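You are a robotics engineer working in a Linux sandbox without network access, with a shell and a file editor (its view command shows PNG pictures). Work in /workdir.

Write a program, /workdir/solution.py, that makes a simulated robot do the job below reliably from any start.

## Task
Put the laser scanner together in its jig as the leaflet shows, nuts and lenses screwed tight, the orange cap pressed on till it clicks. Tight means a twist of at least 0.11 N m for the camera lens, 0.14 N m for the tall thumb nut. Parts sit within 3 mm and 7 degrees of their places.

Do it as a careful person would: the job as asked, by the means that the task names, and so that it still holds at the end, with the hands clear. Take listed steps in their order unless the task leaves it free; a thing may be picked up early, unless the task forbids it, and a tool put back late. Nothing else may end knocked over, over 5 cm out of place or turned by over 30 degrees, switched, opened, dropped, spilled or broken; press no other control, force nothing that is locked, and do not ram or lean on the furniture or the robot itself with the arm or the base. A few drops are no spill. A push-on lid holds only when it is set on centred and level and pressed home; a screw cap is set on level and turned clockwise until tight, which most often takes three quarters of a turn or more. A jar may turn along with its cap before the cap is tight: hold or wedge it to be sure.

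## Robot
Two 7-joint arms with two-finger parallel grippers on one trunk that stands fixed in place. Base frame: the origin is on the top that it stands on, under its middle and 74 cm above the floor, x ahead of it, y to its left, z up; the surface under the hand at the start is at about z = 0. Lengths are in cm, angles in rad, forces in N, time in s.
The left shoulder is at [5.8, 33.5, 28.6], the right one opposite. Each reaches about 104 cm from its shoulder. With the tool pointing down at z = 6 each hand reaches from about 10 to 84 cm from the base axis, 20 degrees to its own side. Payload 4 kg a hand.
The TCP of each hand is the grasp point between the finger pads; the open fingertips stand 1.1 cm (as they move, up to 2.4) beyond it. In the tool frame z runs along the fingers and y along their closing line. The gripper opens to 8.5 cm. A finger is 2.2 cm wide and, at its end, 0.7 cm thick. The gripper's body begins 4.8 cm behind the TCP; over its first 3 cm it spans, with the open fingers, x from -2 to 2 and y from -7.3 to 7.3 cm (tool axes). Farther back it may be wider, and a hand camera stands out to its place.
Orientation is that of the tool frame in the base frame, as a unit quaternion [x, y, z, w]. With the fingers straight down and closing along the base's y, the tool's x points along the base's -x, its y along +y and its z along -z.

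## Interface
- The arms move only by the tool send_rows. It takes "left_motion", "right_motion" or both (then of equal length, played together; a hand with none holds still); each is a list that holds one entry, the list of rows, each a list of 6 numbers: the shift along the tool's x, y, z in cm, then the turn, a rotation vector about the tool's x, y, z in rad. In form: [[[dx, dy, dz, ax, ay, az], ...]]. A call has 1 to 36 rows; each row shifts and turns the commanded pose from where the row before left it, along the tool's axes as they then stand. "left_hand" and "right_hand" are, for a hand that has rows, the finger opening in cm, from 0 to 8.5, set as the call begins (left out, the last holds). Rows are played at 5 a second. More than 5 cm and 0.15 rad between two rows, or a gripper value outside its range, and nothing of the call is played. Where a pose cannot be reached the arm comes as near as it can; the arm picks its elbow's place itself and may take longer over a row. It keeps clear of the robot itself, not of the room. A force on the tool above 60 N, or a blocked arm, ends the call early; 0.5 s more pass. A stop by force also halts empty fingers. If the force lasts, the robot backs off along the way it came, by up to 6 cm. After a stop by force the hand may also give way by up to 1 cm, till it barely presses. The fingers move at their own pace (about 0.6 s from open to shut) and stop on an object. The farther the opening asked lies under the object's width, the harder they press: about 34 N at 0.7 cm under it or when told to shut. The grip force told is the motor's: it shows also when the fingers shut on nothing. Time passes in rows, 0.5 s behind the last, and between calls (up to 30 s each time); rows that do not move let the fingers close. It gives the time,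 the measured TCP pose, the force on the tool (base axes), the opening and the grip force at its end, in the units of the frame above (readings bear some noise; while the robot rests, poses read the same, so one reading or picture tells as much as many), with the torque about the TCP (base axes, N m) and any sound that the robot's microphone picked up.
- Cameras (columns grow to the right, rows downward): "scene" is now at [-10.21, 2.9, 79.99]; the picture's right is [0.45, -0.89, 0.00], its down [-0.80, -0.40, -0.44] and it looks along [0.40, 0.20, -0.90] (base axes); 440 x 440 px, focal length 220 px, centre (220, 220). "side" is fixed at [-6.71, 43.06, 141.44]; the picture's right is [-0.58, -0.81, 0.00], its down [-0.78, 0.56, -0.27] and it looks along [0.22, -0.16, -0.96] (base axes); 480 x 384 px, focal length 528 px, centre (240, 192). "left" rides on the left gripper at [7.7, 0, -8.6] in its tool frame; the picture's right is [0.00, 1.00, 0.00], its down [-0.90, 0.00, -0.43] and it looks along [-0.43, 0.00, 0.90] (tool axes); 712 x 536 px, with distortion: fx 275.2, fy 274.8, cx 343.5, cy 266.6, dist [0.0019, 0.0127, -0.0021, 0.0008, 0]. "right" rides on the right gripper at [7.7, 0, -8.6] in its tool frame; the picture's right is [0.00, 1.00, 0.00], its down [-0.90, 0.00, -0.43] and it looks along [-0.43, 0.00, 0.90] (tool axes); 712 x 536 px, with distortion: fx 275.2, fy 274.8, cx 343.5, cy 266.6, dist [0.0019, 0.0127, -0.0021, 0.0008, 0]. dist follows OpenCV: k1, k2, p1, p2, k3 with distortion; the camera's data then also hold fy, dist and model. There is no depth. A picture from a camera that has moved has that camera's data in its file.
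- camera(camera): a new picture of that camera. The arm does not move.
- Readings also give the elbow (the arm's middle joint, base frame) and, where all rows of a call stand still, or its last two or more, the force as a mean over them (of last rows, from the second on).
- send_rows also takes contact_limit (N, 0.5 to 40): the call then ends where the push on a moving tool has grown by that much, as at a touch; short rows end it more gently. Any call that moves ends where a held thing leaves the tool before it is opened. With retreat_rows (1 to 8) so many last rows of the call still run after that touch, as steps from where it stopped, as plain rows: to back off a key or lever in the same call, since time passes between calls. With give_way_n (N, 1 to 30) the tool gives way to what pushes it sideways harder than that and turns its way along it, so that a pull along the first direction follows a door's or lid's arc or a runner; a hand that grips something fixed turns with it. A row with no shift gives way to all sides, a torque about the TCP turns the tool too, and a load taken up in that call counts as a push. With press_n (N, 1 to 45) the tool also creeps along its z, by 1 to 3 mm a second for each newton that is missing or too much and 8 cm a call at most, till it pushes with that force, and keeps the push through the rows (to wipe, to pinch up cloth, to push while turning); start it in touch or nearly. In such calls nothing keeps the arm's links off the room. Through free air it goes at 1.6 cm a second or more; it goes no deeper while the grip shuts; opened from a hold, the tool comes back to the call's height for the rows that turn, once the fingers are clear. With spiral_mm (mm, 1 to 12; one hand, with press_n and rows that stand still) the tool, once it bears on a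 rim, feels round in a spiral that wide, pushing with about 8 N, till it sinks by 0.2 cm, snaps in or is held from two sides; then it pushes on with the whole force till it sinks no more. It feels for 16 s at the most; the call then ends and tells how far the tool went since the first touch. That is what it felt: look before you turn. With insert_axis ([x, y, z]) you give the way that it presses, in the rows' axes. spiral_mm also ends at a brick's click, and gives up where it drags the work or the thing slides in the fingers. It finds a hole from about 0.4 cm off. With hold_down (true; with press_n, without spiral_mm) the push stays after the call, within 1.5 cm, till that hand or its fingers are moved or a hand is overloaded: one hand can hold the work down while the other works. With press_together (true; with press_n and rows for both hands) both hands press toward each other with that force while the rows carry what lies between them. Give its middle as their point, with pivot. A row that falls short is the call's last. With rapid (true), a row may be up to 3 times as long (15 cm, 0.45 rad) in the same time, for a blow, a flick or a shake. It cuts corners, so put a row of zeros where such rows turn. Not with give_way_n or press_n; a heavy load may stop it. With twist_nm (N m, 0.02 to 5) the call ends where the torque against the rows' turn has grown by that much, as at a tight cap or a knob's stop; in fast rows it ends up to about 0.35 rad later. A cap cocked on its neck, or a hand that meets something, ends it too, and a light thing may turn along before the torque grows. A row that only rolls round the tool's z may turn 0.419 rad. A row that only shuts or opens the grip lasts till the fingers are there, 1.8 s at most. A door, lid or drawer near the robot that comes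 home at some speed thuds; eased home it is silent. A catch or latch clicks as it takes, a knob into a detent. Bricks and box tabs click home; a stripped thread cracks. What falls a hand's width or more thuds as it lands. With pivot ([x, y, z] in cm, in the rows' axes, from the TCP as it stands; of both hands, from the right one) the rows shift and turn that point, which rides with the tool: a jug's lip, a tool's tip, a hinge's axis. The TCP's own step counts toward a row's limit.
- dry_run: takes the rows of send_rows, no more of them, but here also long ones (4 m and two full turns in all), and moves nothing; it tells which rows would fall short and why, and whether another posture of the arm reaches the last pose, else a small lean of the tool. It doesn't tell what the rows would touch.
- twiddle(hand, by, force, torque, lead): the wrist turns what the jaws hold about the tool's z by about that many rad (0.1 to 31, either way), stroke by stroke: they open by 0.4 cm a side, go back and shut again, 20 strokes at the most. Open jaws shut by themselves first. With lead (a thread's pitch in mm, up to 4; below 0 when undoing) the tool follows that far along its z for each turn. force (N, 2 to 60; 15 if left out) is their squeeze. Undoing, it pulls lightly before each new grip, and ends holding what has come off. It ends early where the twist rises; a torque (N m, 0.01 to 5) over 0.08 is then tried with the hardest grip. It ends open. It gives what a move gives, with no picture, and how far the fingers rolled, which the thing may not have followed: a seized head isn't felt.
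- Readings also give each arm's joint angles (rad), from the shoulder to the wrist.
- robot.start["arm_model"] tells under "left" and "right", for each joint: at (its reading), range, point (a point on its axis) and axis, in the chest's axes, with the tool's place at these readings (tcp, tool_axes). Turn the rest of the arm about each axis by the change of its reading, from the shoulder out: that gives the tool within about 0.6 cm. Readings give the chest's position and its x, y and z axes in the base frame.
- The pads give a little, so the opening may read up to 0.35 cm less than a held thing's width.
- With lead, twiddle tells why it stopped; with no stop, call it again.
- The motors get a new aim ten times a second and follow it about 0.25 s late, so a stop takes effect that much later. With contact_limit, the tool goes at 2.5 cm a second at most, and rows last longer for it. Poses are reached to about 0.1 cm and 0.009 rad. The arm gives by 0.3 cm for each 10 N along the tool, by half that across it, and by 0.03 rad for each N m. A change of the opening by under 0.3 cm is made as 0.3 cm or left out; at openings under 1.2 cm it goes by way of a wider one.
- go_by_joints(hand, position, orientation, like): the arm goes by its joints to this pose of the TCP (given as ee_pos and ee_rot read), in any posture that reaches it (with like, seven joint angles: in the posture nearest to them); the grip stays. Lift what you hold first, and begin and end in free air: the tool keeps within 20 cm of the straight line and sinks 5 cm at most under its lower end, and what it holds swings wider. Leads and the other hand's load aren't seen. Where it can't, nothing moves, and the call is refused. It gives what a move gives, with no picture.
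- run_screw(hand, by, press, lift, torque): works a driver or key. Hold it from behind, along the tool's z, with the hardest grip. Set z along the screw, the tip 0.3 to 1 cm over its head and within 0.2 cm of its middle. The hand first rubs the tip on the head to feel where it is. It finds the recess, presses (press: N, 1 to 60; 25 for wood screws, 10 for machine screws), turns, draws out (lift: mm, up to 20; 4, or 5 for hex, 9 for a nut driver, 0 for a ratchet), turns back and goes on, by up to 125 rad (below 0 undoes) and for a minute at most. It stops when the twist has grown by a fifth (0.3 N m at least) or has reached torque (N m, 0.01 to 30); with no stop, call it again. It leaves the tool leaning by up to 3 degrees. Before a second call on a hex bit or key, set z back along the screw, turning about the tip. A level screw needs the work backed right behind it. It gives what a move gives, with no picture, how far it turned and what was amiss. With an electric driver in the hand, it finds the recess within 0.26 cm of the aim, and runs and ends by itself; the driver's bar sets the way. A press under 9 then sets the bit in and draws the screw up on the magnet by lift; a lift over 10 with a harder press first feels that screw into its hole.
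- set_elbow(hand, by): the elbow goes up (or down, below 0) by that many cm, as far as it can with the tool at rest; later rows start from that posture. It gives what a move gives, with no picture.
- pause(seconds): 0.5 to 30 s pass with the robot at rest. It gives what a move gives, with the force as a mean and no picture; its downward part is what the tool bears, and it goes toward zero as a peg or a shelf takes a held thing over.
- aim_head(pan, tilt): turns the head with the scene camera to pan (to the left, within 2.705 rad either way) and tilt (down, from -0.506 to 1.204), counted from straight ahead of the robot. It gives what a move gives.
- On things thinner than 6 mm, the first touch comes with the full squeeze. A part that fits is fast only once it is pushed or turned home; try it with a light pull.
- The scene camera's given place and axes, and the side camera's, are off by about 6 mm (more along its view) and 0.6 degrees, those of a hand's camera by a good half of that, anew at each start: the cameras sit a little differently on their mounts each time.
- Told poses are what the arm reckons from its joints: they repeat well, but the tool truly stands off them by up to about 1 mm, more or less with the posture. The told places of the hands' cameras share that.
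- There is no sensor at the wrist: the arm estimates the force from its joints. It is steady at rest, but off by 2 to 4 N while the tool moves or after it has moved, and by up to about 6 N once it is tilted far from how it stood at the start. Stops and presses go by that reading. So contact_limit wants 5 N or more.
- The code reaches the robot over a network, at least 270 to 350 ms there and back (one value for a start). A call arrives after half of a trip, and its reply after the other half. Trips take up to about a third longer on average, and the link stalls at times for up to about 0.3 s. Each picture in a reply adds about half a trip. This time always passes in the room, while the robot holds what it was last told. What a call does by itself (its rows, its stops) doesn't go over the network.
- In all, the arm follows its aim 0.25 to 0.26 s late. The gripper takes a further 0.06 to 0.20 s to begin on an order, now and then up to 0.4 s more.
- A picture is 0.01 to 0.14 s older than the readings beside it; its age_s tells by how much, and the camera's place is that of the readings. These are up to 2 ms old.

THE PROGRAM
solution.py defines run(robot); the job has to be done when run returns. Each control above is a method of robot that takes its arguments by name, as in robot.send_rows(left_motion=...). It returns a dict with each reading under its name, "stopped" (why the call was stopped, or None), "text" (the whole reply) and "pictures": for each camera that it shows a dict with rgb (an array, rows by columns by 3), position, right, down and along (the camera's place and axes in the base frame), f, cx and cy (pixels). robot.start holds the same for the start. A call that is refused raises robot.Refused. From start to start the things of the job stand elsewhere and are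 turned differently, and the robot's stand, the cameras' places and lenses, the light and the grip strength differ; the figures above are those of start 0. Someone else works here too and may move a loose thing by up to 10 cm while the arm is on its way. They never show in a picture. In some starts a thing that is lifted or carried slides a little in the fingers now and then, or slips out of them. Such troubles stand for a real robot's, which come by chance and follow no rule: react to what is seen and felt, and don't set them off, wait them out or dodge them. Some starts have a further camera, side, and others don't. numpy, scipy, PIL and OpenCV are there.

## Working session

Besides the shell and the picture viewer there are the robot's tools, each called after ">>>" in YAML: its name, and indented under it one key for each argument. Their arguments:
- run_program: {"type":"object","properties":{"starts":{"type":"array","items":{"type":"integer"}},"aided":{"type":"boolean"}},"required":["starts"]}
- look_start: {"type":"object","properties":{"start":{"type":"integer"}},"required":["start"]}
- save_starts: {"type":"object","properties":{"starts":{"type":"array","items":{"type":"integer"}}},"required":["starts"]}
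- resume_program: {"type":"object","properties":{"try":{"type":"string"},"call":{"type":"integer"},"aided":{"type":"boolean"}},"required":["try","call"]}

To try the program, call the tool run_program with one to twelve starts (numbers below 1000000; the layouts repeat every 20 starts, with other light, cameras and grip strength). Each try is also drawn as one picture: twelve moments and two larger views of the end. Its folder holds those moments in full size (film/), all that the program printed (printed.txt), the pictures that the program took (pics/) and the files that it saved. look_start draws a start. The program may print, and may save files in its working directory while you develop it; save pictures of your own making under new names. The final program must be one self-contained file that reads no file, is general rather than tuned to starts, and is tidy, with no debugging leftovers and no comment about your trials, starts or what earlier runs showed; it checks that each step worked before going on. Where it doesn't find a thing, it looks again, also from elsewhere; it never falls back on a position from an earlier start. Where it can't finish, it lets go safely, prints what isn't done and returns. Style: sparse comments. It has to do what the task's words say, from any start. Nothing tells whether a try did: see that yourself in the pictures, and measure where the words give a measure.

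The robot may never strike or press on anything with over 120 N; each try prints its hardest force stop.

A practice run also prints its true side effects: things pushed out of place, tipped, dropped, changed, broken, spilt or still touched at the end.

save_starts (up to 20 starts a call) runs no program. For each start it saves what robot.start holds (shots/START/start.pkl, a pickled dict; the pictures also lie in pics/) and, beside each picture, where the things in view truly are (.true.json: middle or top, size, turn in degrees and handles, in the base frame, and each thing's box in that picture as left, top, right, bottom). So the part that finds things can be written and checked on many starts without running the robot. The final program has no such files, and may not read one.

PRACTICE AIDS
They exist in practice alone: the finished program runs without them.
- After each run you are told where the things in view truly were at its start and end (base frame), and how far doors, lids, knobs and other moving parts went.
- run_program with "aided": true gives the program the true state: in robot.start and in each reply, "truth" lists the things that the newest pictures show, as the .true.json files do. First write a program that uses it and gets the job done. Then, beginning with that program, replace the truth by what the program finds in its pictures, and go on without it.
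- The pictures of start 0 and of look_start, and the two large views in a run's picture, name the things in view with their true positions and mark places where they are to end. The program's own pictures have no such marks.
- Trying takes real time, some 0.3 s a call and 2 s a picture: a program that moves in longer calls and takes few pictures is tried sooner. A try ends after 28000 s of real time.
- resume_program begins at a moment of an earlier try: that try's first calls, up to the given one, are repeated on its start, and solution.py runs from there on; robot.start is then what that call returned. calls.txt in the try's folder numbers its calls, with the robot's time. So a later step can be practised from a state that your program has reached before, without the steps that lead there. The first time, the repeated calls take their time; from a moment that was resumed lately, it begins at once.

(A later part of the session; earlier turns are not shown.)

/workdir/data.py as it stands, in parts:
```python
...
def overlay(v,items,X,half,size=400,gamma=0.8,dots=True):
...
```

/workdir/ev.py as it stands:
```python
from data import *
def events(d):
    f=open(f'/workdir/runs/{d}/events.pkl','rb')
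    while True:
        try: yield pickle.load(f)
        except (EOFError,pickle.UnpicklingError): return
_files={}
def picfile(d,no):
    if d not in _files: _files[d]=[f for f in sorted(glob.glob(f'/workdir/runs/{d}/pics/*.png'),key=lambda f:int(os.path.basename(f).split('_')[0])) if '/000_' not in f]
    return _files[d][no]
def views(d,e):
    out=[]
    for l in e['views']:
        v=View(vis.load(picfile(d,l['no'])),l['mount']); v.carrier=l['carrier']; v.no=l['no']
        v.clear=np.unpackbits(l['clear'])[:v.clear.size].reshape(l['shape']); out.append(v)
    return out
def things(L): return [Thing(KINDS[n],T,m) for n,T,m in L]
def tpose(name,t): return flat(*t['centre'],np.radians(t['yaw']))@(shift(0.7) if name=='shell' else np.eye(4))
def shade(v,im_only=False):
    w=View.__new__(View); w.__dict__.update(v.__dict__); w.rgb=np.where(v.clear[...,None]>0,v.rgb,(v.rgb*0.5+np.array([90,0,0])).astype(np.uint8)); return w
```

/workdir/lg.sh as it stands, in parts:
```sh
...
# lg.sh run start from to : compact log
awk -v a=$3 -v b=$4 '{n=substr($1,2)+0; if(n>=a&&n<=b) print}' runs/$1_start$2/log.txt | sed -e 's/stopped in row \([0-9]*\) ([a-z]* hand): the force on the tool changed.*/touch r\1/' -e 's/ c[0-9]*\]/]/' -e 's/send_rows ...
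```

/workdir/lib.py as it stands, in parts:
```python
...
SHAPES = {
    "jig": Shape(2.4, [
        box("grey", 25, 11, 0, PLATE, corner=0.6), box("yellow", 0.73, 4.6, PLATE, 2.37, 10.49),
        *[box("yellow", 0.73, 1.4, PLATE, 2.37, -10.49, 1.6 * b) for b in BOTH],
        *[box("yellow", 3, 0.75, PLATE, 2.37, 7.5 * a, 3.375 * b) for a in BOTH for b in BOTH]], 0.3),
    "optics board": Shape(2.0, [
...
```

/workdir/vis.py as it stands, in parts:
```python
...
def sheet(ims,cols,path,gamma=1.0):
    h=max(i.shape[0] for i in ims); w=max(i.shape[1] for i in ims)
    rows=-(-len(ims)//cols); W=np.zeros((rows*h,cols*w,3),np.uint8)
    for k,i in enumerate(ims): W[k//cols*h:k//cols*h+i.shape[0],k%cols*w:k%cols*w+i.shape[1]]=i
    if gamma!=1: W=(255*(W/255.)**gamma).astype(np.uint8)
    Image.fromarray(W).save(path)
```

```bash
cd /workdir && for s in 0 1 3 4 5 7 9 11 17 18; do echo "## $s" $(grep -E "\] (mount|jig)" runs/014_start$s/log.txt | sed -e 's/^\[[^]]*\]//' -e 's/jig jig.*err/jig err/'); done; grep -E "align|held" runs/014_start7/log.txt | sed -e 's/  */ /g' | cut -c1-170 | tail -22; cat vis.py | head -40
```

```text
## 0 jig err [ 0.02 -0.12 -0.01] dyaw 0.3 mount [ 0.52 -0.38 -0.23] [-0.24 0.23 0.13] mount [ 0.21 0.05 -0.22] [-0.29 -0.09 -0.25] align dz 0.01 moved [-0.03 -0.02] jig [33.19 22.96 1.19] tilt 0 | true tilt 0 err [-0.01 -0.14 -0.01] dyaw 0.3 align dz -0.00 moved [ 0.02 -0.01] jig [33.22 22.95 1.19] tilt 0 | true tilt 0 err [ 0.02 -0.15 -0.01] dyaw 0.3 align dz 0.01 moved [0. 0.01] jig [33.22 22.96 1.19] tilt 0 | true tilt 0 err [ 0.02 -0.14 -0.01] dyaw 0.3 align dz 0.03 moved [ 0.03 -0. ] jig [33.25 22.95 1.19] tilt 0 | true tilt 0 err [ 0.05 -0.15 -0.01] dyaw 0.3 align dz 0.02 moved [-0.05 -0.01] jig [33.2 22.94 1.19] tilt 0 | true tilt 0 err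 [ 0. -0.16 -0.01] dyaw 0.3 align dz 0.01 moved [ 0.03 -0.02] jig [33.23 22.92 1.19] tilt 0 | true tilt 0 err [ 0.03 -0.18 -0.01] dyaw 0.3 align dz 0.06 moved [0.02 0.05] jig [33.25 22.97 1.19] tilt 0 | true tilt 0 err [ 0.05 -0.13 -0.01] dyaw 0.3 align dz 0.02 moved [-0.01 -0.01] jig [33.24 22.96 1.19] tilt 0 | true tilt 0 err [ 0.04 -0.14 -0.01] dyaw 0.3 align dz 0.02 moved [ 0.02 -0. ] jig [33.26 22.96 1.19] tilt 0 | true tilt 0 err [ 0.06 -0.14 -0.01] dyaw 0.3 align dz 0.01 moved [-0.07 -0.03] jig [33.19 22.93 1.19] tilt 0 | true tilt 0 err [-0.01 -0.17 -0.01] dyaw 0.4 align dz -0.03 moved [0.04 0.01] jig [33.24 22.94 1.19] tilt 0 | true tilt 0 err [ 0.04 -0.16 -0.01] dyaw 0.3 align dz 0.05 moved [0. 0.08] jig [33.24 23.03 1.19] tilt 0 | true tilt 0 err [ 0.04 -0.07 -0.01] dyaw 0.3
## 1 jig err [-0.1 -0.17 0. ] dyaw 0.1 mount [-0.18 0.13 -0.11] [-0.07 0.4 -0.03] mount [-0.3 0.32 -0.72] [ 0.24 -0.01 0.35] align dz 0.01 moved [-0.12 0.01] jig [24.69 24.24 1.2 ] tilt 0 | true tilt 0 err [-0.21 -0.16 0. ] dyaw 0.2 align dz 0.04 moved [ 0.12 -0.02] jig [24.81 24.22 1.2 ] tilt 0 | true tilt 0 err [-0.09 -0.18 0. ] dyaw 0.2 align dz 0.06 moved [-0.04 0.01] jig [24.77 24.23 1.2 ] tilt 0 | true tilt 0 err [-0.13 -0.17 0. ] dyaw 0.1 align dz 0.08 moved [ 0.03 -0.01] jig [24.8 24.22 1.2 ] tilt 0 | true tilt 0 err [-0.1 -0.18 0. ] dyaw 0.1 align dz 0.05 moved [-0.04 0.04] jig [24.76 24.25 1.2 ] tilt 0 | true tilt 0 err [-0.14 -0.15 0. ] dyaw 0.0 align dz 0.03 moved [ 0.02 -0.02] jig [24.78 24.23 1.2 ] tilt 0 | true tilt 0 err [-0.12 -0.17 0. ] dyaw 0.1 align dz 0.02 moved [ 0.05 -0.01] jig [24.83 24.22 1.2 ] tilt 0 | true tilt 0 err [-0.07 -0.18 0. ] dyaw 0.0 align dz 0.03 moved [0.03 0.05] jig [24.86 24.27 1.2 ] tilt 0 | true tilt 0 err [-0.04 -0.13 0. ] dyaw 0.0 align dz -0.01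 moved [-0.13 0. ] jig [24.74 24.27 1.2 ] tilt 0 | true tilt 0 err [-0.16 -0.13 0. ] dyaw -0.1
## 3 jig err [0.11 0.01 0. ] dyaw 0.1 mount [ 0.2 0.03 -0.23] [-0.27 0.29 0.24] mount [-0.1 -0.37 0.04] [-0.31 0.06 -0.17] align dz 0.06 moved [0.02 0.09] jig [30.03 6.4 1.2 ] tilt 0 | true tilt 0 err [0.13 0.1 0. ] dyaw 0.1 align dz 0.06 moved [-0.02 -0.07] jig [30.01 6.33 1.2 ] tilt 0 | true tilt 0 err [0.11 0.03 0. ] dyaw 0.1 align dz 0.02 moved [ 0.02 -0.07] jig [30.03 6.26 1.2 ] tilt 0 | true tilt 0 err [ 0.13 -0.04 0. ] dyaw 0.2 align dz 0.01 moved [0.01 0. ] jig [30.04 6.27 1.2 ] tilt 0 | true tilt 0 err [ 0.14 -0.03 0. ] dyaw 0.2 align dz 0.11 moved [-0. 0.11] jig [30.04 6.38 1.2 ] tilt 0 | true tilt 0 err [0.14 0.08 0. ] dyaw 0.1 align dz 0.09 moved [ 0.01 -0.02] jig [30.05 6.35 1.2 ] tilt 0 | true tilt 0 err [0.15 0.05 0. ] dyaw 0.2 align dz 0.05 moved [-0.02 0.03] jig [30.03 6.38 1.2 ] tilt 0 | true tilt 0 err [0.13 0.08 0. ] dyaw 0.0 align dz 0.10 moved [ 0.02 -0.07] jig [30.05 6.31 1.2 ] tilt 0 | true tilt 0 err [ 0.15 0.01 -0. ] dyaw 0.1 align dz 0.07 moved [0.02 0.07] jig [30.07 6.39 1.2 ] tilt 0 | true tilt 0 err [ 0.17 0.09 -0. ] dyaw -0.1 align dz 0.01 moved [-0.02 -0.06] jig [30.05 6.32 1.2 ] tilt 0 | true tilt 0 err [ 0.15 0.02 -0. ] dyaw 0.1 align dz 0.03 moved [ 0.03 -0.06] jig [30.07 6.26 1.2 ] tilt 0 | true tilt 0 err [ 0.17 -0.04 -0. ] dyaw 0.2
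## 4 jig err [ 0.05 -0.08 0. ] dyaw -0.0 mount [-0.14 0.27 0.69] [-0.36 0.37 -0.08] mount [-0.45 -0.39 0.84] [-0.44 0.64 -0.29] align dz 0.01 moved [ 0.01 -0.05] jig [30.96 20.87 1.2 ] tilt 0 | true tilt 0 err [ 0.06 -0.13 0. ] dyaw -0.1 align dz 0.02 moved [-0.03 0.02] jig [30.94 20.88 1.2 ] tilt 0 | true tilt 0 err [ 0.04 -0.12 0. ] dyaw -0.1 align dz 0.03 moved [-0.01 -0.01] jig [30.93 20.88 1.2 ] tilt 0 | true tilt 0 err [ 0.03 -0.12 0. ] dyaw -0.1 align dz 0.01 moved [-0.01 -0.02] jig [30.91 20.86 1.2 ] tilt 0 | true tilt 0 err [ 0.01 -0.14 0. ] dyaw -0.0 align dz 0.04 moved [-0.01 0.04] jig [30.91 20.9 1.2 ] tilt 0 | true tilt 0 err [ 0.01 -0.1 0. ] dyaw -0.1 align dz 0.02 moved [-0. -0.03] jig [30.91 20.88 1.2 ] tilt 0 | true tilt 0 err [ 0.01 -0.12 0. ] dyaw -0.0 align dz 0.03 moved [-0.01 0.01] jig [30.89 20.89 1.2 ] tilt 0 | true tilt 0 err [-0.01 -0.11 0. ] dyaw 0.0 align dz 0.02 moved [ 0.03 -0. ] jig [30.92 20.88 1.21] tilt 0 | true tilt 0 err [ 0.02 -0.12 0.01] dyaw -0.0 align dz 0.05 moved [-0.02 0.04] jig [30.9 20.92 1.21] tilt 0 | true tilt 0 err [ 0. -0.08 0.01] dyaw -0.1 align dz 0.04 moved [ 0.04 -0.04] jig [30.94 20.89 1.21] tilt 0 | true tilt 0 err [ 0.04 -0.11 0.01] dyaw -0.1 align dz -0.01 moved [-0.02 -0.05] jig [30.92 20.84 1.21] tilt 0 | true tilt 0 err [ 0.02 -0.16 0.01] dyaw 0.1 align dz -0.05 moved [0.09 0.06] jig [31.01 20.9 1.21] tilt 0 | true tilt 0 err [ 0.11 -0.1 0.01] dyaw -0.1 align dz 0.22 moved [-0.04 0.1 ] jig [30.97 21. 1.21] tilt 0 | true tilt 0 err [ 0.07 -0. 0.01] dyaw -0.1 align dz -0.03 moved [-0.04 -0.14] jig [30.93 20.86 1.21] tilt 0 | true tilt 0 err [ 0.03 -0.14 0.01] dyaw -0.1 align dz -0.04 moved [ 0.09 -0.04] jig [31.02 20.81 1.21] tilt 0 | true tilt 0 err [ 0.12 -0.19 0.01] dyaw 0.1 align dz -0.04 moved [-0.11 0.04] jig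 [30.91 20.86 1.21] tilt 0 | true tilt 0 err [ 0.01 -0.14 0.01] dyaw -0.2 align dz -0.04 moved [-0.01 -0. ] jig [30.9 20.85 1.21] tilt 0 | true tilt 0 err [ 0. -0.15 0.01] dyaw -0.2 align dz -0.05 moved [0.02 0.03] jig [30.92 20.88 1.21] tilt 0 | true tilt 0 err [ 0.02 -0.12 0.01] dyaw -0.2 align dz -0.00 moved [-0.02 -0.03] jig [30.91 20.85 1.21] tilt 0 | true tilt 0 err [ 0.01 -0.15 0.01] dyaw -0.1 align dz -0.04 moved [0.02 0.03] jig [30.93 20.88 1.21] tilt 0 | true tilt 0 err [ 0.03 -0.12 0.01] dyaw -0.1 align dz 0.01 moved [-0. 0.04] jig [30.93 20.93 1.21] tilt 0 | true tilt 0 err [ 0.03 -0.07 0.01] dyaw -0.1 align dz -0.04 moved [-0.02 -0.05] jig [30.91 20.88 1.21] tilt 0 | true tilt 0 err [ 0.01 -0.12 0.01] dyaw -0.2 align dz 0.00 moved [-0.03 0.03] jig [30.88 20.91 1.21] tilt 0 | true tilt 0 err [-0.02 -0.09 0.01] dyaw -0.1 align dz -0.02 moved [ 0.06 -0.03] jig [30.93 20.89 1.21] tilt 0 | true tilt 0 err [ 0.03 -0.11 0.01] dyaw -0.1 align dz -0.01 moved [-0.02 -0.02] jig [30.91 20.87 1.21] tilt 0 | true tilt 0 err [ 0.01 -0.13 0.01] dyaw -0.1 align dz -0.04 moved [-0.01 0. ] jig [30.9 20.87 1.21] tilt 0 | true tilt 0 err [ 0. -0.13 0.01] dyaw -0.2 align dz -0.06 moved [ 0.01 -0.01] jig [30.92 20.86 1.21] tilt 0 | true tilt 0 err [ 0.02 -0.14 0.01] dyaw -0.2 align dz -0.06 moved [-0.02 0.01] jig [30.9 20.86 1.21] tilt 0 | true tilt 0 err [-0. -0.14 0.01] dyaw -0.1
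## 5 jig err [-0.13 0.07 -0. ] dyaw -0.3 mount [-0.13 -0.01 0.7 ] [ 0.03 -0.35 -0.2 ] mount [-0.53 -0.18 0.66] [-0.13 0.21 0.32] align dz -0.01 moved [-0.04 -0.08] jig [35.33 22.19 1.2 ] tilt 0 | true tilt 0 err [-0.17 -0.01 0. ] dyaw -0.4 align dz -0.03 moved [-0. -0.] jig [35.33 22.18 1.2 ] tilt 0 | true tilt 0 err [-0.17 -0.02 0. ] dyaw -0.4
## 7 jig err [-0.07 0.13 0. ] dyaw -0.2 mount [-0.39 0.1 -0.05] [-0.5 -0.04 -0.5 ] mount [ 0.42 -0.55 -0.56] [-0.89 -0.43 -0.47] align dz -0.02 moved [-0.02 -0. ] jig [23.31 17.43 1.2 ] tilt 0 | true tilt 0 err [-0.09 0.13 0. ] dyaw -0.2 align dz 0.01 moved [0.01 0.01] jig [23.33 17.44 1.2 ] tilt 0 | true tilt 0 err [-0.07 0.14 -0. ] dyaw -0.3 align dz 0.07 moved [-0. -0.02] jig [23.33 17.41 1.2 ] tilt 0 | true tilt 0 err [-0.07 0.11 -0. ] dyaw -0.3 align dz 0.05 moved [ 0. -0.02] jig [23.33 17.4 1.2 ] tilt 0 | true tilt 0 err [-0.07 0.1 0. ] dyaw -0.3 align dz 0.02 moved [-0.01 0. ] jig [23.32 17.4 1.2 ] tilt 0 | true tilt 0 err [-0.08 0.1 0. ] dyaw -0.1 align dz 0.05 moved [0.04 0.03] jig [23.36 17.43 1.2 ] tilt 0 | true tilt 0 err [-0.04 0.13 0. ] dyaw -0.3 align dz 0.03 moved [0.1 0.21] jig [23.46 17.65 1.2 ] tilt 0 | true tilt 0 err [0.06 0.35 0. ] dyaw 0.0 align dz 0.07 moved [-0.01 -0.13] jig [23.45 17.52 1.2 ] tilt 0 | true tilt 0 err [0.05 0.22 0. ] dyaw -0.2 align dz 0.10 moved [0.04 0.23] jig [23.49 17.75 1.2 ] tilt 0 | true tilt 0 err [0.09 0.45 0. ] dyaw -0.0 align dz 0.17 moved [-0.07 -0.08] jig [23.42 17.68 1.2 ] tilt 0 | true tilt 0 err [ 0.02 0.38 -0. ] dyaw -0.0 align dz -0.04 moved [0.08 0. ] jig [23.49 17.68 1.2 ] tilt 0 | true tilt 0 err [ 0.09 0.38 -0. ] dyaw -0.4 align dz 0.08 moved [ 0.03 -0.08] jig [23.52 17.6 1.2 ] tilt 0 | true tilt 0 err [ 0.12 0.3 -0. ] dyaw -0.0 align dz 0.13 moved [-0.07 -0.06] jig [23.46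 17.54 1.2 ] tilt 0 | true tilt 0 err [ 0.06 0.24 -0. ] dyaw -0.3 align dz -0.02 moved [-0.11 -0.08] jig [23.34 17.46 1.2 ] tilt 0 | true tilt 0 err [-0.06 0.16 -0. ] dyaw -0.4 align dz -0.03 moved [-0.01 0.15] jig [23.33 17.61 1.2 ] tilt 0 | true tilt 0 err [-0.07 0.31 -0. ] dyaw 0.2 align dz -0.05 moved [-0.05 -0.03] jig [23.28 17.59 1.2 ] tilt 0 | true tilt 0 err [-0.12 0.29 -0. ] dyaw 0.1
## 9 jig err [-0.03 -0.07 0.01] dyaw -0.2 mount [-0.28 -0.06 0.55] [-0.24 0.11 -0.35] mount [-0.17 0.1 0.24] [-0.13 -0.29 0.17] align dz -0.01 moved [-0.05 -0.04] jig [32.62 24.49 1.21] tilt 0 | true tilt 0 err [-0.08 -0.11 0.01] dyaw -0.1 align dz 0.00 moved [0.04 0.03] jig [32.66 24.52 1.21] tilt 0 | true tilt 0 err [-0.04 -0.08 0.01] dyaw -0.2 align dz -0.02 moved [-0.01 0.02] jig [32.65 24.54 1.21] tilt 0 | true tilt 0 err [-0.05 -0.06 0.01] dyaw -0.2 align dz 0.01 moved [ 0. -0.02] jig [32.65 24.52 1.21] tilt 0 | true tilt 0 err [-0.05 -0.08 0.01] dyaw -0.3 align dz 0.00 moved [-0. 0.04] jig [32.65 24.56 1.21] tilt 0 | true tilt 0 err [-0.05 -0.04 0.01] dyaw -0.2 align dz 0.04 moved [ 0.03 -0.05] jig [32.68 24.5 1.21] tilt 0 | true tilt 0 err [-0.02 -0.1 0.01] dyaw -0.1 align dz -0.01 moved [-0.02 0.06] jig [32.66 24.56 1.21] tilt 0 | true tilt 0 err [-0.04 -0.04 0.01] dyaw -0.2 align dz 0.01 moved [0.01 0. ] jig [32.67 24.56 1.21] tilt 0 | true tilt 0 err [-0.03 -0.04 0.01] dyaw -0.2 align dz -0.01 moved [ 0.01 -0.03] jig [32.68 24.54 1.21] tilt 0 | true tilt 0 err [-0.02 -0.06 0.01] dyaw -0.3 align dz 0.05 moved [-0.05 -0.05] jig [32.62 24.49 1.21] tilt 0 | true tilt 0 err [-0.08 -0.11 0.01] dyaw -0.4
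## 11 jig err [-0.04 0.07 0. ] dyaw -0.3 mount [-0.07 -0.03 0.33] [ 0.11 -0.25 0.1 ] mount [ 0.36 0.29 -0.49] [-0.05 -0.08 0.39] align dz 0.01 moved [-0.03 -0.01] jig [27.73 4.07 1.2 ] tilt 0 | true tilt 0 err [-0.07 0.07 0. ] dyaw -0.2 align dz 0.00 moved [0.03 0.01] jig [27.76 4.07 1.2 ] tilt 0 | true tilt 0 err [-0.04 0.07 0. ] dyaw -0.1 align dz 0.00 moved [0.04 0.01] jig [27.8 4.08 1.2 ] tilt 0 | true tilt 0 err [0. 0.08 0. ] dyaw -0.2 align dz 0.03 moved [ 0.01 -0.02] jig [27.81 4.06 1.2 ] tilt 0 | true tilt 0 err [0.01 0.06 0. ] dyaw -0.2 align dz 0.01 moved [ 0.07 -0.01] jig [27.88 4.05 1.2 ] tilt 0 | true tilt 0 err [0.08 0.05 0. ] dyaw -0.2 align dz 0.02 moved [-0.04 0.04] jig [27.83 4.09 1.2 ] tilt 0 | true tilt 0 err [0.03 0.09 0. ] dyaw -0.1 align dz -0.00 moved [-0.03 -0. ] jig [27.8 4.09 1.2 ] tilt 0 | true tilt 0 err [0. 0.09 0. ] dyaw -0.2 align dz -0.01 moved [ 0.02 -0. ] jig [27.82 4.09 1.2 ] tilt 0 | true tilt 0 err [0.02 0.09 0. ] dyaw -0.1 align dz 0.00 moved [-0.01 0.02] jig [27.81 4.1 1.2 ] tilt 0 | true tilt 0 err [0.01 0.1 0. ] dyaw -0.3 align dz -0.03 moved [-0.01 0. ] jig [27.8 4.11 1.2 ] tilt 0 | true tilt 0 err [-0. 0.11 0. ] dyaw -0.2 align dz 0.00 moved [-0.01 -0. ] jig [27.79 4.11 1.2 ] tilt 0 | true tilt 0 err [-0.01 0.11 0. ] dyaw -0.1 align dz 0.01 moved [ 0.03 -0.03] jig [27.82 4.08 1.2 ] tilt 0 | true tilt 0 err [0.02 0.08 0. ] dyaw -0.1 align dz 0.01 moved [-0.04 0. ] jig [27.77 4.08 1.2 ] tilt 0 | true tilt 0 err [-0.03 0.08 0. ] dyaw -0.3 align dz -0.08 moved [0.01 0.02] jig [27.79 4.1 1.2 ] tilt 0 | true tilt 0 err [-0.01 0.1 0. ] dyaw -0.3 align dz -0.05 moved [0.02 0.06] jig [27.8 4.15 1.2 ] tilt 0 | true tilt 0 err [0. 0.15 0. ] dyaw -0.3 align dz -0.04 moved [ 0.01 -0.13] jig [27.81 4.03 1.2 ] tilt 0 | true tilt 0 err [0.01 0.03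 0. ] dyaw -0.6 align dz -0.01 moved [-0.06 0.06] jig [27.76 4.08 1.2 ] tilt 0 | true tilt 0 err [-0.04 0.08 0. ] dyaw -0.3 align dz -0.07 moved [-0.01 0. ] jig [27.75 4.08 1.2 ] tilt 0 | true tilt 0 err [-0.05 0.08 0. ] dyaw -0.2 align dz -0.03 moved [0. 0.02] jig [27.75 4.1 1.2 ] tilt 0 | true tilt 0 err [-0.05 0.1 0. ] dyaw -0.2 align dz -0.04 moved [ 0.01 -0.05] jig [27.76 4.05 1.2 ] tilt 0 | true tilt 0 err [-0.04 0.05 0. ] dyaw -0.3 align dz 0.03 moved [ 0.08 -0.01] jig [27.84 4.04 1.2 ] tilt 0 | true tilt 0 err [0.04 0.04 0. ] dyaw -0.3 align dz -0.04 moved [-0. -0.02] jig [27.84 4.03 1.2 ] tilt 0 | true tilt 0 err [0.04 0.03 0. ] dyaw -0.3 align dz -0.02 moved [0. 0.] jig [27.84 4.03 1.2 ] tilt 0 | true tilt 0 err [0.04 0.03 0. ] dyaw -0.3 align dz 0.04 moved [-0.08 0.06] jig [27.76 4.1 1.2 ] tilt 0 | true tilt 0 err [-0.04 0.1 0. ] dyaw -0.3 align dz 0.00 moved [-0. -0.01] jig [27.76 4.09 1.2 ] tilt 0 | true tilt 0 err [-0.04 0.09 0. ] dyaw -0.4
## 17 jig err [0.06 0.02 0. ] dyaw 0.2 mount [-0.07 -0.36 -0.65] [-0.35 -0.2 0.15] mount [0.14 0.23 0.32] [ 0.43 -0.26 0.12] align dz 0.02 moved [0.1 0.02] jig [27.36 6.24 1.2 ] tilt 0 | true tilt 0 err [0.16 0.04 0. ] dyaw 0.1 align dz 0.03 moved [-0.05 0.02] jig [27.31 6.26 1.2 ] tilt 0 | true tilt 0 err [ 0.11 0.06 -0. ] dyaw 0.2 align dz -0.00 moved [-0.01 -0.04] jig [27.3 6.22 1.2 ] tilt 0 | true tilt 0 err [ 0.1 0.02 -0. ] dyaw 0.1 align dz 0.02 moved [-0.02 0.02] jig [27.27 6.24 1.2 ] tilt 0 | true tilt 0 err [ 0.07 0.04 -0. ] dyaw 0.2 align dz -0.02 moved [ 0.01 -0.03] jig [27.28 6.21 1.19] tilt 0 | true tilt 0 err [ 0.08 0.01 -0.01] dyaw 0.3 align dz 0.02 moved [-0.02 0.04] jig [27.27 6.25 1.19] tilt 0 | true tilt 0 err [ 0.07 0.05 -0.01] dyaw 0.3 align dz 0.01 moved [0.03 0.05] jig [27.3 6.3 1.19] tilt 0 | true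 tilt 0 err [ 0.1 0.1 -0.01] dyaw 0.2 align dz 0.07 moved [ 0.02 -0.03] jig [27.32 6.27 1.19] tilt 0 | true tilt 0 err [ 0.12 0.07 -0.01] dyaw 0.2 align dz 0.05 moved [-0. -0.03] jig [27.32 6.24 1.19] tilt 0 | true tilt 0 err [ 0.12 0.04 -0.01] dyaw 0.2 align dz 0.05 moved [ 0.02 -0. ] jig [27.33 6.24 1.19] tilt 0 | true tilt 0 err [ 0.13 0.04 -0.01] dyaw 0.3 align dz -0.02 moved [-0.07 0.01] jig [27.26 6.24 1.19] tilt 0 | true tilt 0 err [ 0.06 0.04 -0.01] dyaw 0.3 align dz 0.05 moved [0.07 0. ] jig [27.33 6.24 1.19] tilt 0 | true tilt 0 err [ 0.13 0.04 -0.01] dyaw 0.3 align dz 0.01 moved [-0.03 0.01] jig [27.3 6.25 1.19] tilt 0 | true tilt 0 err [ 0.1 0.05 -0.01] dyaw 0.2 align dz -0.01 moved [ 0.02 -0.01] jig [27.32 6.24 1.19] tilt 0 | true tilt 0 err [ 0.12 0.04 -0.01] dyaw 0.3 align dz -0.04 moved [ 0.02 -0.02] jig [27.34 6.22 1.19] tilt 0 | true tilt 0 err [ 0.14 0.02 -0.01] dyaw 0.4 align dz 0.04 moved [ 0.06 -0.01] jig [27.4 6.2 1.19] tilt 0 | true tilt 0 err [ 0.2 0. -0.01] dyaw 0.1 align dz 0.06 moved [-0.02 0.02] jig [27.38 6.22 1.19] tilt 0 | true tilt 0 err [ 0.18 0.02 -0.01] dyaw 0.1 align dz -0.02 moved [ 0.01 -0.03] jig [27.39 6.19 1.19] tilt 0 | true tilt 0 err [ 0.19 -0.01 -0.01] dyaw 0.4
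## 18 jig err [-0.08 -0.14 0.02] dyaw 0.3 mount [-0.41 0.13 0.1 ] [ 0.38 0.38 -0.34] mount [ 0.02 -0.07 -0.29] [ 0.37 0.24 -0.35] align dz 0.02 moved [-0.11 -0.03] jig [35.91 8.83 1.22] tilt 0 | true tilt 0 err [-0.19 -0.17 0.02] dyaw 0.3 align dz 0.01 moved [ 0.09 -0. ] jig [36. 8.83 1.22] tilt 0 | true tilt 0 err [-0.1 -0.17 0.02] dyaw 0.2 align dz 0.07 moved [-0.01 0.04] jig [35.99 8.87 1.22] tilt 0 | true tilt 0 err [-0.11 -0.13 0.02] dyaw 0.3 align dz 0.05 moved [ 0.05 -0. ] jig [36.03 8.87 1.22] tilt 0 | true tilt 0 err [-0.07 -0.13 0.02] dyaw 0.2 align dz 0.07 moved [-0. 0.06] jig [36.03 8.93 1.22] tilt 0 | true tilt 0 err [-0.07 -0.07 0.02] dyaw 0.5 align dz 0.04 moved [-0.09 -0.06] jig [35.94 8.87 1.22] tilt 0 | true tilt 0 err [-0.16 -0.13 0.02] dyaw 0.2 align dz 0.06 moved [-0.01 0.04] jig [35.93 8.91 1.22] tilt 0 | true tilt 0 err [-0.17 -0.09 0.02] dyaw 0.1 align dz 0.02 moved [ 0.07 -0.07] jig [35.99 8.84 1.23] tilt 0 | true tilt 0 err [-0.11 -0.16 0.03] dyaw 0.1 align dz -0.02 moved [-0.07 -0.04] jig [35.92 8.8 1.23] tilt 0 | true tilt 0 err [-0.18 -0.2 0.03] dyaw 0.3 align dz -0.00 moved [0.09 0.03] jig [36.01 8.83 1.23] tilt 0 | true tilt 0 err [-0.09 -0.17 0.03] dyaw 0.2 align dz 0.07 moved [-0.03 0.05] jig [35.98 8.87 1.23] tilt 0 | true tilt 0 err [-0.12 -0.13 0.03] dyaw 0.2 align dz 0.07 moved [0.08 0.01] jig [36.06 8.89 1.23] tilt 0 | true tilt 0 err [-0.04 -0.11 0.03] dyaw 0.1 align dz 0.07 moved [-0.1 -0.03] jig [35.95 8.85 1.23] tilt 0 | true tilt 0 err [-0.15 -0.15 0.03] dyaw 0.2 align dz -0.07 moved [ 0.04 -0.04] jig [36. 8.82 1.23] tilt 0 | true tilt 0 err [-0.1 -0.18 0.03] dyaw 0.3 align dz -0.05 moved [ 0.07 -0. ] jig [36.07 8.81 1.23] tilt 0 | true tilt 0 err [-0.03 -0.19 0.03] dyaw 0.2 align dz 0.00 moved [-0.03 0.03] jig [36.04 8.84 1.23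] tilt 0 | true tilt 0 err [-0.06 -0.16 0.03] dyaw 0.1 align dz -0.02 moved [0.01 0.03] jig [36.05 8.87 1.23] tilt 0 | true tilt 0 err [-0.05 -0.13 0.03] dyaw 0.4 align dz -0.01 moved [-0.06 -0. ] jig [35.99 8.87 1.23] tilt 0 | true tilt 0 err [-0.11 -0.13 0.03] dyaw 0.2 align dz -0.03 moved [-0.05 -0.04] jig [35.94 8.83 1.23] tilt 0 | true tilt 0 err [-0.16 -0.17 0.03] dyaw 0.2 align dz 0.02 moved [ 0.07 -0.03] jig [36.01 8.8 1.23] tilt 0 | true tilt 0 err [-0.09 -0.2 0.03] dyaw -0.0 align dz 0.05 moved [-0.07 0.1 ] jig [35.94 8.9 1.23] tilt 0 | true tilt 0 err [-0.16 -0.1 0.03] dyaw 0.2 align dz -0.01 moved [ 0.04 -0.04] jig [35.98 8.86 1.23] tilt 0 | true tilt 0 err [-0.12 -0.14 0.03] dyaw -0.0 align dz 0.01 moved [ 0.03 -0.01] jig [36.01 8.85 1.23] tilt 0 | true tilt 0 err [-0.09 -0.15 0.03] dyaw 0.1 align dz -0.06 moved [-0.02 0.02] jig [35.99 8.87 1.23] tilt 0 | true tilt 0 err [-0.11 -0.13 0.03] dyaw 0.1 align dz 0.06 moved [ 0. -0.04] jig [35.99 8.83 1.23] tilt 0 | true tilt 0 err [-0.11 -0.17 0.03] dyaw 0.3
[127 t297 c52] held merit 0.27 moved [ 0. 0.01 -0.05] [-0.05 -0.46 0. ] battery [22.82 19.33 5.37] tilt 0 | true tilt 2 err [-0.18 0.13 -0.13] dyaw -0.4 err [-0.1 0.1 0.0
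[127 t297 c52] align dz 0.02 moved [-0.01 0. ] jig [23.32 17.4 1.2 ] tilt 0 | true tilt 0 err [-0.08 0.1 0. ] dyaw -0.1
[140 t318 c53] align dz 0.05 moved [0.04 0.03] jig [23.36 17.43 1.2 ] tilt 0 | true tilt 0 err [-0.04 0.13 0. ] dyaw -0.3
[162 t360 c56] held merit 0.12 moved [-0.03 -0.02 -0.01] [-0.01 0.38 0. ] laser [23.29 17.49 6.36] tilt 0 | true tilt 2 err [ 0.09 0.09 -0.04] err [-0.05 0.05 0.05]
[162 t360 c56] align dz 0.03 moved [0.1 0.21] jig [23.46 17.65 1.2 ] tilt 0 | true tilt 0 err [0.06 0.35 0. ] dyaw 0.0
[167 t370 c56] . send_rows right {'press_n': 8, 'spiral_mm': 4} p [23.57 17.34 7.03] F [-1.6 -1.4 0.4] w 1.29 g 31.3 STOP stopped in row 7 (right hand): it sank and bears
[176 t384 c57] align dz 0.07 moved [-0.01 -0.13] jig [23.45 17.52 1.2 ] tilt 0 | true tilt 0 err [0.05 0.22 0. ] dyaw -0.2
[194 t415 c60] held merit 0.15 moved [ 0.06 -0.01 0.02] [-0.04 0.57 0.06] camera [16.46 15.89 6.29] tilt 0 | true tilt 2 err [ 0.16 0.09 -0.01] dyaw -0.4 err [-0.06 0.08 
[194 t415 c60] align dz 0.10 moved [0.04 0.23] jig [23.49 17.75 1.2 ] tilt 0 | true tilt 0 err [0.09 0.45 0. ] dyaw -0.0
[199 t425 c60] . send_rows right {'press_n': 8, 'insert_axis': [-0.124196006822958, -0.002607494624932201, 0.9922542783283993], 'spiral_mm': 4} p [16.18 15.58 5.71] F [-1
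[208 t439 c60] align dz 0.17 moved [-0.07 -0.08] jig [23.42 17.68 1.2 ] tilt 0 | true tilt 0 err [ 0.02 0.38 -0. ] dyaw -0.0
[226 t474 c63] held merit 0.18 moved [-0.02 0.01 0.02] [-0.01 -2.05 0.06] camera [30.35 19.48 6.25] tilt 2 | true tilt 0 err [ 0.15 0.08 -0.05] dyaw 0.3 err [-0.05 0.09 0
[226 t474 c63] align dz -0.04 moved [0.08 0. ] jig [23.49 17.68 1.2 ] tilt 0 | true tilt 0 err [ 0.09 0.38 -0. ] dyaw -0.4
[231 t484 c63] . send_rows right {'press_n': 8, 'spiral_mm': 4} p [30.5 18.99 5.55] F [-0.2 -0.2 0.3] w 3.0 g 30.6 STOP stopped in row 7 (right hand): it sank and bears a
[240 t496 c64] align dz 0.08 moved [ 0.03 -0.08] jig [23.52 17.6 1.2 ] tilt 0 | true tilt 0 err [ 0.12 0.3 -0. ] dyaw -0.0
[262 t540 c67] held merit 0.47 moved [ 0. -0.01 0.01] [ 0.05 -0.15 -0.27] cover [23.46 17.7 7.27] tilt 0 | true tilt 0 err [-0.04 0.1 -0.03] dyaw 0.4 err [-0.08 0.12 -0.0
[262 t540 c67] align dz 0.13 moved [-0.07 -0.06] jig [23.46 17.54 1.2 ] tilt 0 | true tilt 0 err [ 0.06 0.24 -0. ] dyaw -0.3
[275 t563 c69] align dz -0.02 moved [-0.11 -0.08] jig [23.34 17.46 1.2 ] tilt 0 | true tilt 0 err [-0.06 0.16 -0. ] dyaw -0.4
[296 t603 c71] held merit 0.09 moved [ 0.02 -0.01 0.01] [-0. -0.54 -0. ] nut [20.23 16.78 8.99] tilt 1 | true tilt 1 err [0.03 0.18 0.09] err [-0.12 0.05 0.05]
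[296 t603 c72] align dz -0.03 moved [-0.01 0.15] jig [23.33 17.61 1.2 ] tilt 0 | true tilt 0 err [-0.07 0.31 -0. ] dyaw 0.2
[362 t1296 c75] held merit 0.09 moved [0.06 0.01 0.03] [ 0.02 -0.99 0. ] nut [20.33 16.94 8.97] tilt 1 | true tilt 2 err [ 0.03 0.14 -0.03] err [-0.06 0.05 0.05]
[362 t1296 c75] align dz -0.05 moved [-0.05 -0.03] jig [23.28 17.59 1.2 ] tilt 0 | true tilt 0 err [-0.12 0.29 -0. ] dyaw 0.1
import numpy as np, json, glob, cv2
from PIL import Image
def load(path):
    path=path.replace('.png','').replace('.json','')
    d=json.load(open(path+'.json')); d={k:(np.array(v) if isinstance(v,list) else v) for k,v in d.items()}
    d['rgb']=np.array(Image.open(path+'.png').convert('RGB')); return d
def proj(p,X):
    X=np.asarray(X,float); D=X-p['position']
    z=D@p['along']; x=D@p['right']/z; y=D@p['down']/z
    if 'dist' in p:
        k1,k2,p1,p2,k3=p['dist']; r=x*x+y*y; f=1+k1*r+k2*r*r+k3*r**3
        x,y=x*f+2*p1*x*y+p2*(r+2*x*x), y*f+p1*(r+2*y*y)+2*p2*x*y
    return np.stack([p['f']*x+p['cx'],p.get('fy',p['f'])*y+p['cy']],-1)
def rect(p,o,u,v,ur,vr,res):
    U,V=np.meshgrid(np.arange(*ur,res),np.arange(*vr,res))
    X=np.asarray(o)+U[...,None]*np.asarray(u)+V[...,None]*np.asarray(v)
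    uv=proj(p,X).astype(np.float32)
    return cv2.remap(p['rgb'],uv[...,0],uv[...,1],cv2.INTER_CUBIC)
def crop(p,X,half,size=400):
    uv=proj(p,X); d=np.dot(np.asarray(X)-p['position'],p['along']); h=half*p['f']/d
    M=np.array([[2*h/size,0,uv[0]-h],[0,2*h/size,uv[1]-h]])
    return cv2.warpAffine(p['rgb'],M,(size,size),flags=cv2.INTER_CUBIC|cv2.WARP_INVERSE_MAP)
def sheet(ims,cols,path,gamma=1.0):
    h=max(i.shape[0] for i in ims); w=max(i.shape[1] for i in ims)
    rows=-(-len(ims)//cols); W=np.zeros((rows*h,cols*w,3),np.uint8)
    for k,i in enumerate(ims): W[k//cols*h:k//cols*h+i.shape[0],k%cols*w:k%cols*w+i.shape[1]]=i
    if gamma!=1: W=(255*(W/255.)**gamma).astype(np.uint8)
    Image.fromarray(W).save(path)
```

```bash
cd /workdir && cat src/b_arm.py | sed -n 1,75p; sed -n 1,140p src/c_shapes.py; cat > t24.py <<'E'
from ev import *
ims=[]
for d,name,k in [('014_start7','laser',0),('014_start7','nut',0),('014_start5','shell',0),('014_start9','shell',0),('014_start18','battery',0),('014_start4','card',0)]:
    es=[e for e in events(d) if e['what']=='held' and e['held'][0][0]==name]
    e=es[k]; v=views(d,e)[0]
    T=e['tool']@e['held'][0][1]
    ims.append(overlay(v,[(SHAPES[name],T)],e['tool'][:3,3]+[0,0,-2],7 if name!='shell' else 11,480))
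vis.sheet(ims,3,'v/a.png')
E
python t24.py
```

```text
# ---------------------------------------------------------------- arms

SIDES = {"left": 1, "right": -1}
UPPER_ARM, FOREARM, HAND = 42.08, 31.435, 30.95
JOINT_SIGNS = {"left": np.array([-1, 1, 1, 1, 1, 1, 1]), "right": np.array([1, 1, -1, 1, -1, 1, -1])}
JOINT_LIMITS = np.array([3.054, 2.199, 3.054, 2.53, 3.054, 2.042, 3.054])
LINKS = np.array([[0, 0.54, 0], [0, 0.635, 21.04], [0, -0.64, 21.04], [0, -0.635, 20.84],
                  [0, -0.02, 10.595], [0, -0.015, 16.745], [0, 0, 14.205]])
FLANGE = turn("z", PI)
DOWN = turn("y", PI)
MOUNT = shift(7.7, 0, -8.6) @ turn("y", -0.4451) @ turn("z", PI / 2)


def shoulder(side):
    return np.array([6.0, 33.0 * SIDES[side], 28.6])


def forward(side, q):
    """The frames of the seven joints and of the tool, along the first axis."""
    q = np.asarray(q) * JOINT_SIGNS[side]
    frames = [pose(p=np.broadcast_to(shoulder(side), q.shape[:-1] + (3,)))]
    for i, link in enumerate(LINKS * [1, SIDES[side], 1]):
        frames.append(frames[-1] @ turn("zy"[i % 2], q[..., i]) @ pose(p=link))
    frames[-1] = frames[-1] @ FLANGE
    return np.array(frames)


def inverse(side, T, swivel):
    """Joint angles for tool poses, with the elbow swung from straight up by swivel."""
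    wrist = T[..., :3, 3] - HAND * T[..., :3, 2] - shoulder(side)
    cosine = (norm(wrist) ** 2 - UPPER_ARM ** 2 - FOREARM ** 2) / (2 * UPPER_ARM * FOREARM)
    bend = np.arccos(np.clip(cosine, -1, 1))
    lift = np.arctan2(FOREARM * np.sin(bend), UPPER_ARM + FOREARM * np.cos(bend))[..., None]
    across = unit(np.cross(UP, wrist))
    out = np.cos(swivel) * np.cross(unit(wrist), across) + np.sin(swivel) * across
    upper = np.cos(lift) * unit(wrist) + np.sin(lift) * out
    sign = np.where(np.sum(upper[..., :2] * wrist[..., :2], -1) < 0, -1, 1)
    q1, q2 = np.arctan2(sign * upper[..., 1], sign * upper[..., 0]), sign * np.arccos(upper[..., 2])
    A = turn("z", q1) @ turn("y", q2)
    fore = (inv(A)[..., :3, :3] @ (wrist - UPPER_ARM * upper)[..., None])[..., 0]
    q3 = np.arctan2(fore[..., 1], fore[..., 0])
    M = inv(A @ turn("z", q3) @ turn("y", bend)) @ T @ FLANGE
    sign = np.where(M[..., 0, 2] < 0, -1, 1)
    q = [q1, q2, q3, bend, np.arctan2(sign * M[..., 1, 2], sign * M[..., 0, 2]), sign * tilt_of(M),
         np.arctan2(sign * M[..., 2, 1], -sign * M[..., 2, 0])]
    return np.stack(q, -1) * JOINT_SIGNS[side]


def slack(q):
    """How far postures are from the joints' ends; negative where they won't do."""
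    margins = JOINT_LIMITS - np.abs(q) - [0.1, 0.1, 0.1, 0.015, 0.1, 0.1, 0.1]
    return np.minimum((margins * [1, 1, 1, 4, 1, 1, 1]).min(-1), q[..., 3] - 0.3)


def follow(side, q, path):
    """The postures that the arm takes along a path of rows: it moves its joints least."""
    postures = []
    for T in path:
        for _ in range(2):
            frames = forward(side, q)
            axes = np.array([frames[i, :3, 2 - i % 2] for i in range(7)]) * JOINT_SIGNS[side][:, None]
            J = np.r_[np.cross(axes, frames[7, :3, 3] - frames[:7, :3, 3]).T / 100, axes.T]
            error = np.r_[(T - frames[7])[:3, 3] / 100, rotvec(T @ inv(frames[7]))]
            q = q + J.T @ np.linalg.solve(J @ J.T + 1e-5 * np.eye(6), error)
        postures.append(q)
    return np.array(postures)


def limbs(side, q):
    """Points along the arm, from its shoulder to the back of the gripper."""
    joints = np.moveaxis(forward(side, q)[[1, 3, 5, 6], ..., :3, 3], 0, -2)
    weights = np.array([np.interp(np.r_[0:1:6j, 1.2:2:5j, 2.33:3:3j], range(4), row) for row in np.eye(4)])
    return weights.T @ joints


# ---------------------------------------------------------------- shapes

def box(colour, size_x, size_y, z0, z1, x=0.0, y=0.0, wall=0.0, corner=0.0):
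    """An upright prism on a rounded rectangle; with a wall it is a frame or tube."""
    return colour, (x, y, (z0 + z1) / 2, size_x / 2, size_y / 2, (z1 - z0) / 2, corner, wall)


def rod(colour, diameter, z0, z1, x=0.0, y=0.0, wall=0.0):
    return box(colour, diameter, diameter, z0, z1, x, y, wall, diameter / 2)


def spot(colour, diameter, z, x=0.0, y=0.0):
    return rod(colour, diameter, z - 0.01, z + 0.01, x, y)


def outline(hx, hy, corner, spacing):
    """Points, outward normals and lengths along a rounded rectangle."""
    points, normals, lengths = [], [], []
    for k, (a, b) in enumerate([(hx, hy), (hy, hx)] * 2):
        R = turn("z", k * PI / 2)[:2, :2]
        for size, curved in ((2 * (b - corner), False), (corner * PI / 2, True)):
            if size < 0.01:
                continue
            n = int(size / spacing + 0.37) + 1
            s = (np.arange(n) + 0.5) / n
            out = np.c_[np.cos(s * curved * PI / 2), np.sin(s * curved * PI / 2)]
            at = [a - corner, b - corner] + corner * out if curved else np.c_[a + 0 * s, size * (s - 0.5)]
            points.append(at @ R.T), normals.append(out @ R.T), lengths.append(np.full(n, size / n))
    return np.concatenate(points), np.concatenate(normals), np.concatenate(lengths)


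def column(xy, z):
    return np.c_[xy, np.broadcast_to(z, len(xy))]


def sphere(n):
    z = 1 - (2 * np.arange(n) + 1) / n
    angle = np.arange(n) * 2.39996
    return np.c_[np.sqrt(1 - z * z) * np.cos(angle), np.sqrt(1 - z * z) * np.sin(angle), z]


class Shape:
    """A union of prisms, given from its foot up. Its origin is at half its height."""

    def __init__(self, height, prisms, spacing=0.25):
        self.height, self.spacing = height, spacing
        self.colours = [colour for colour, _ in prisms]
        self.prisms = np.array([numbers for _, numbers in prisms]) - np.eye(8)[2] * height / 2
        self.low = (self.prisms[:, :3] - self.prisms[:, 3:6]).min(0)
        self.high = (self.prisms[:, :3] + self.prisms[:, 3:6]).max(0)
        self.radius = norm(np.maximum(self.high, -self.low))
        self.rims, self.barrels = self._edges()

    def distance(self, points):
        P = self.prisms.astype(np.float32)
        x, y, z = (np.abs(np.float32(points[..., None, k]) - P[:, k]) - P[:, 3 + k] for k in range(3))
        x, y = x + P[:, 6], y + P[:, 6]
        side = np.hypot(np.maximum(x, 0), np.maximum(y, 0)) + np.minimum(np.maximum(x, y), 0) - P[:, 6]
        side = np.where(P[:, 7] > 0, np.abs(side + P[:, 7] / 2) - P[:, 7] / 2, side)
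        return (np.hypot(np.maximum(side, 0), np.maximum(z, 0)) + np.minimum(np.maximum(side, z), 0)).min(-1)

    def blocks(self, points, directions):
        """Whether rays from these points run into the shape."""
        along, hit = np.full(points.shape[:-1], 0.06), False
        for k in range(14):
            distance = self.distance(points + along[..., None] * directions)
            hit = hit | (distance < -0.008)
            along = along + np.maximum(distance + 0.03, 0.04 + 0.025 * k)
        return hit

    def _walls(self, spacing):
        for index, (x, y, z, hx, hy, hz, corner, wall) in enumerate(self.prisms):
            for inset in {0.0, wall}:
                size = hx - inset, hy - inset, max(corner - inset, 0)
                yield index, np.array([x, y]), z, hz, size, -1 if inset else 1, outline(*size, spacing)

    def _edges(self):
        """Points with tangents on the fixed edges, and the round walls whose edges depend on the view."""
        rims, barrels = [], []
        for _, middle, z, hz, (hx, hy, corner), sign, (at, out, _) in self._walls(self.spacing):
            for level in (z + hz, z - hz) if hz > 0.02 else (z,):
                rims.append(np.c_[column(middle + at, level), column(out[:, ::-1] * [-1, 1], 0)])
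            n = int(2 * hz / self.spacing + 0.37)
            for level in z + hz * ((2 * np.arange(n) + 1) / max(n, 1) - 1):
                if corner == 0:
                    corners = middle + np.transpose(grid([-hx, hx], [-hy, hy]))
                    rims.append(np.c_[column(corners, level), np.tile(UP, (4, 1))])
                elif corner > hx - 0.01 and sign > 0:
                    barrels.append([*middle, level, hx])
        rims = np.concatenate(rims)
        return rims[self.distance(rims[:, :3]) > -0.02], np.array(barrels).reshape(-1, 4)

    def edges(self, eye):
        """Edge points and tangents for an eye in the shape's frame, hidden ones included."""
        towards = eye[:2] - self.barrels[:, :2]
        angle = np.arctan2(towards[:, 1], towards[:, 0])
        spread = np.arccos(np.minimum(self.barrels[:, 3] / norm(towards), 1))
        found = [self.rims]
        for a in (angle + spread, angle - spread):
            at = self.barrels[:, :3] + self.barrels[:, 3:] * np.c_[np.cos(a), np.sin(a), 0 * a]
            found.append(np.c_[at, np.tile(UP, (len(a), 1))])
        return np.concatenate(found)

    def surface(self, spacing):
        """Rows of point, normal, area and prism number that cover the outside."""
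        rows = []
        for index, middle, z, hz, (hx, hy, corner), sign, (at, out, lengths) in self._walls(spacing):
            n = int(2 * hz / spacing) + 1
            for level in z + hz * ((2 * np.arange(n) + 1) / n - 1) if hz > 0.02 else ():
                rows.append(np.c_[column(middle + at, level), column(sign * out, 0), column(lengths * 2 * hz / n, index)])
            if sign > 0:
                depth = self.prisms[index, 7] or min(hx, hy)
                n = int(depth / spacing) + 1
                for inset in (np.arange(n) + 0.5) * depth / n:
                    at, out, lengths = outline(hx - inset, hy - inset, max(corner - inset, 0), spacing)
                    for up in (1, -1):
                        rows.append(np.c_[column(middle + at, z + up * hz), column(0 * out, up), column(lengths * depth / n, index)])
        rows = np.concatenate(rows)
        return rows[self.distance(rows[:, :3] + 0.005 * rows[:, 3:6]) > 0]


def fingertip(width):
    """How far the fingertips stand beyond the TCP."""
    return np.interp(width, [0, 1.5, 3, 4.5, 5.85, 7.2, 8.5], [2.4, 2.42, 2.36, 2.19, 1.92, 1.56, 1.09])


def gripper_pieces(width):
    """The gripper as convex slabs in the tool frame: (x from, x to, outline in y and z)."""
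    h, t = width / 2, fingertip(width)
    knuckle = np.interp(width, [0, 3, 8.5], [-6.0, -6.6, -8.5])
    finger = [(-1.1, 1.1, [(h, t), (h + 0.72, t), (h + 0.72, t - 3.8), (h, t - 3.8)]),
              (-0.8, 0.8, [(h + 0.7, t - 0.7), (h + 1.35, t - 0.8), (h + 1.45, t - 3.8), (h + 0.7, t - 3.8)]),
              (-1.4, 1.4, [(h + 0.1, t - 3.75), (h + 3.1, t - 3.9), (6.9, knuckle), (3, -9), (1, -6)]),
              (-1.95, 1.95, [(h + 0.1, t - 4.2), (h + 1.2, t - 3.8), (h + 1.5, t - 4.8), (2, -8), (0.7, -7)])]
    mirrored = [(a, b, [(-y, z) for y, z in corners]) for a, b, corners in finger]
    body = [(-1.95, 1.95, 3.8, -4.7, -10), (-3.8, 3.8, 3.8, -9.4, -20), (-5.6, -3.2, 1.6, -7.8, -11.8),
            (6.4, 9.8, 1.7, -8.0, -11.8), (3.5, 8.1, 4.6, -13.6, -16)]
    return finger + mirrored + [(a, b, [(y, z0), (y, z1), (-y, z1), (-y, z0)]) for a, b, y, z0, z1 in body]
```

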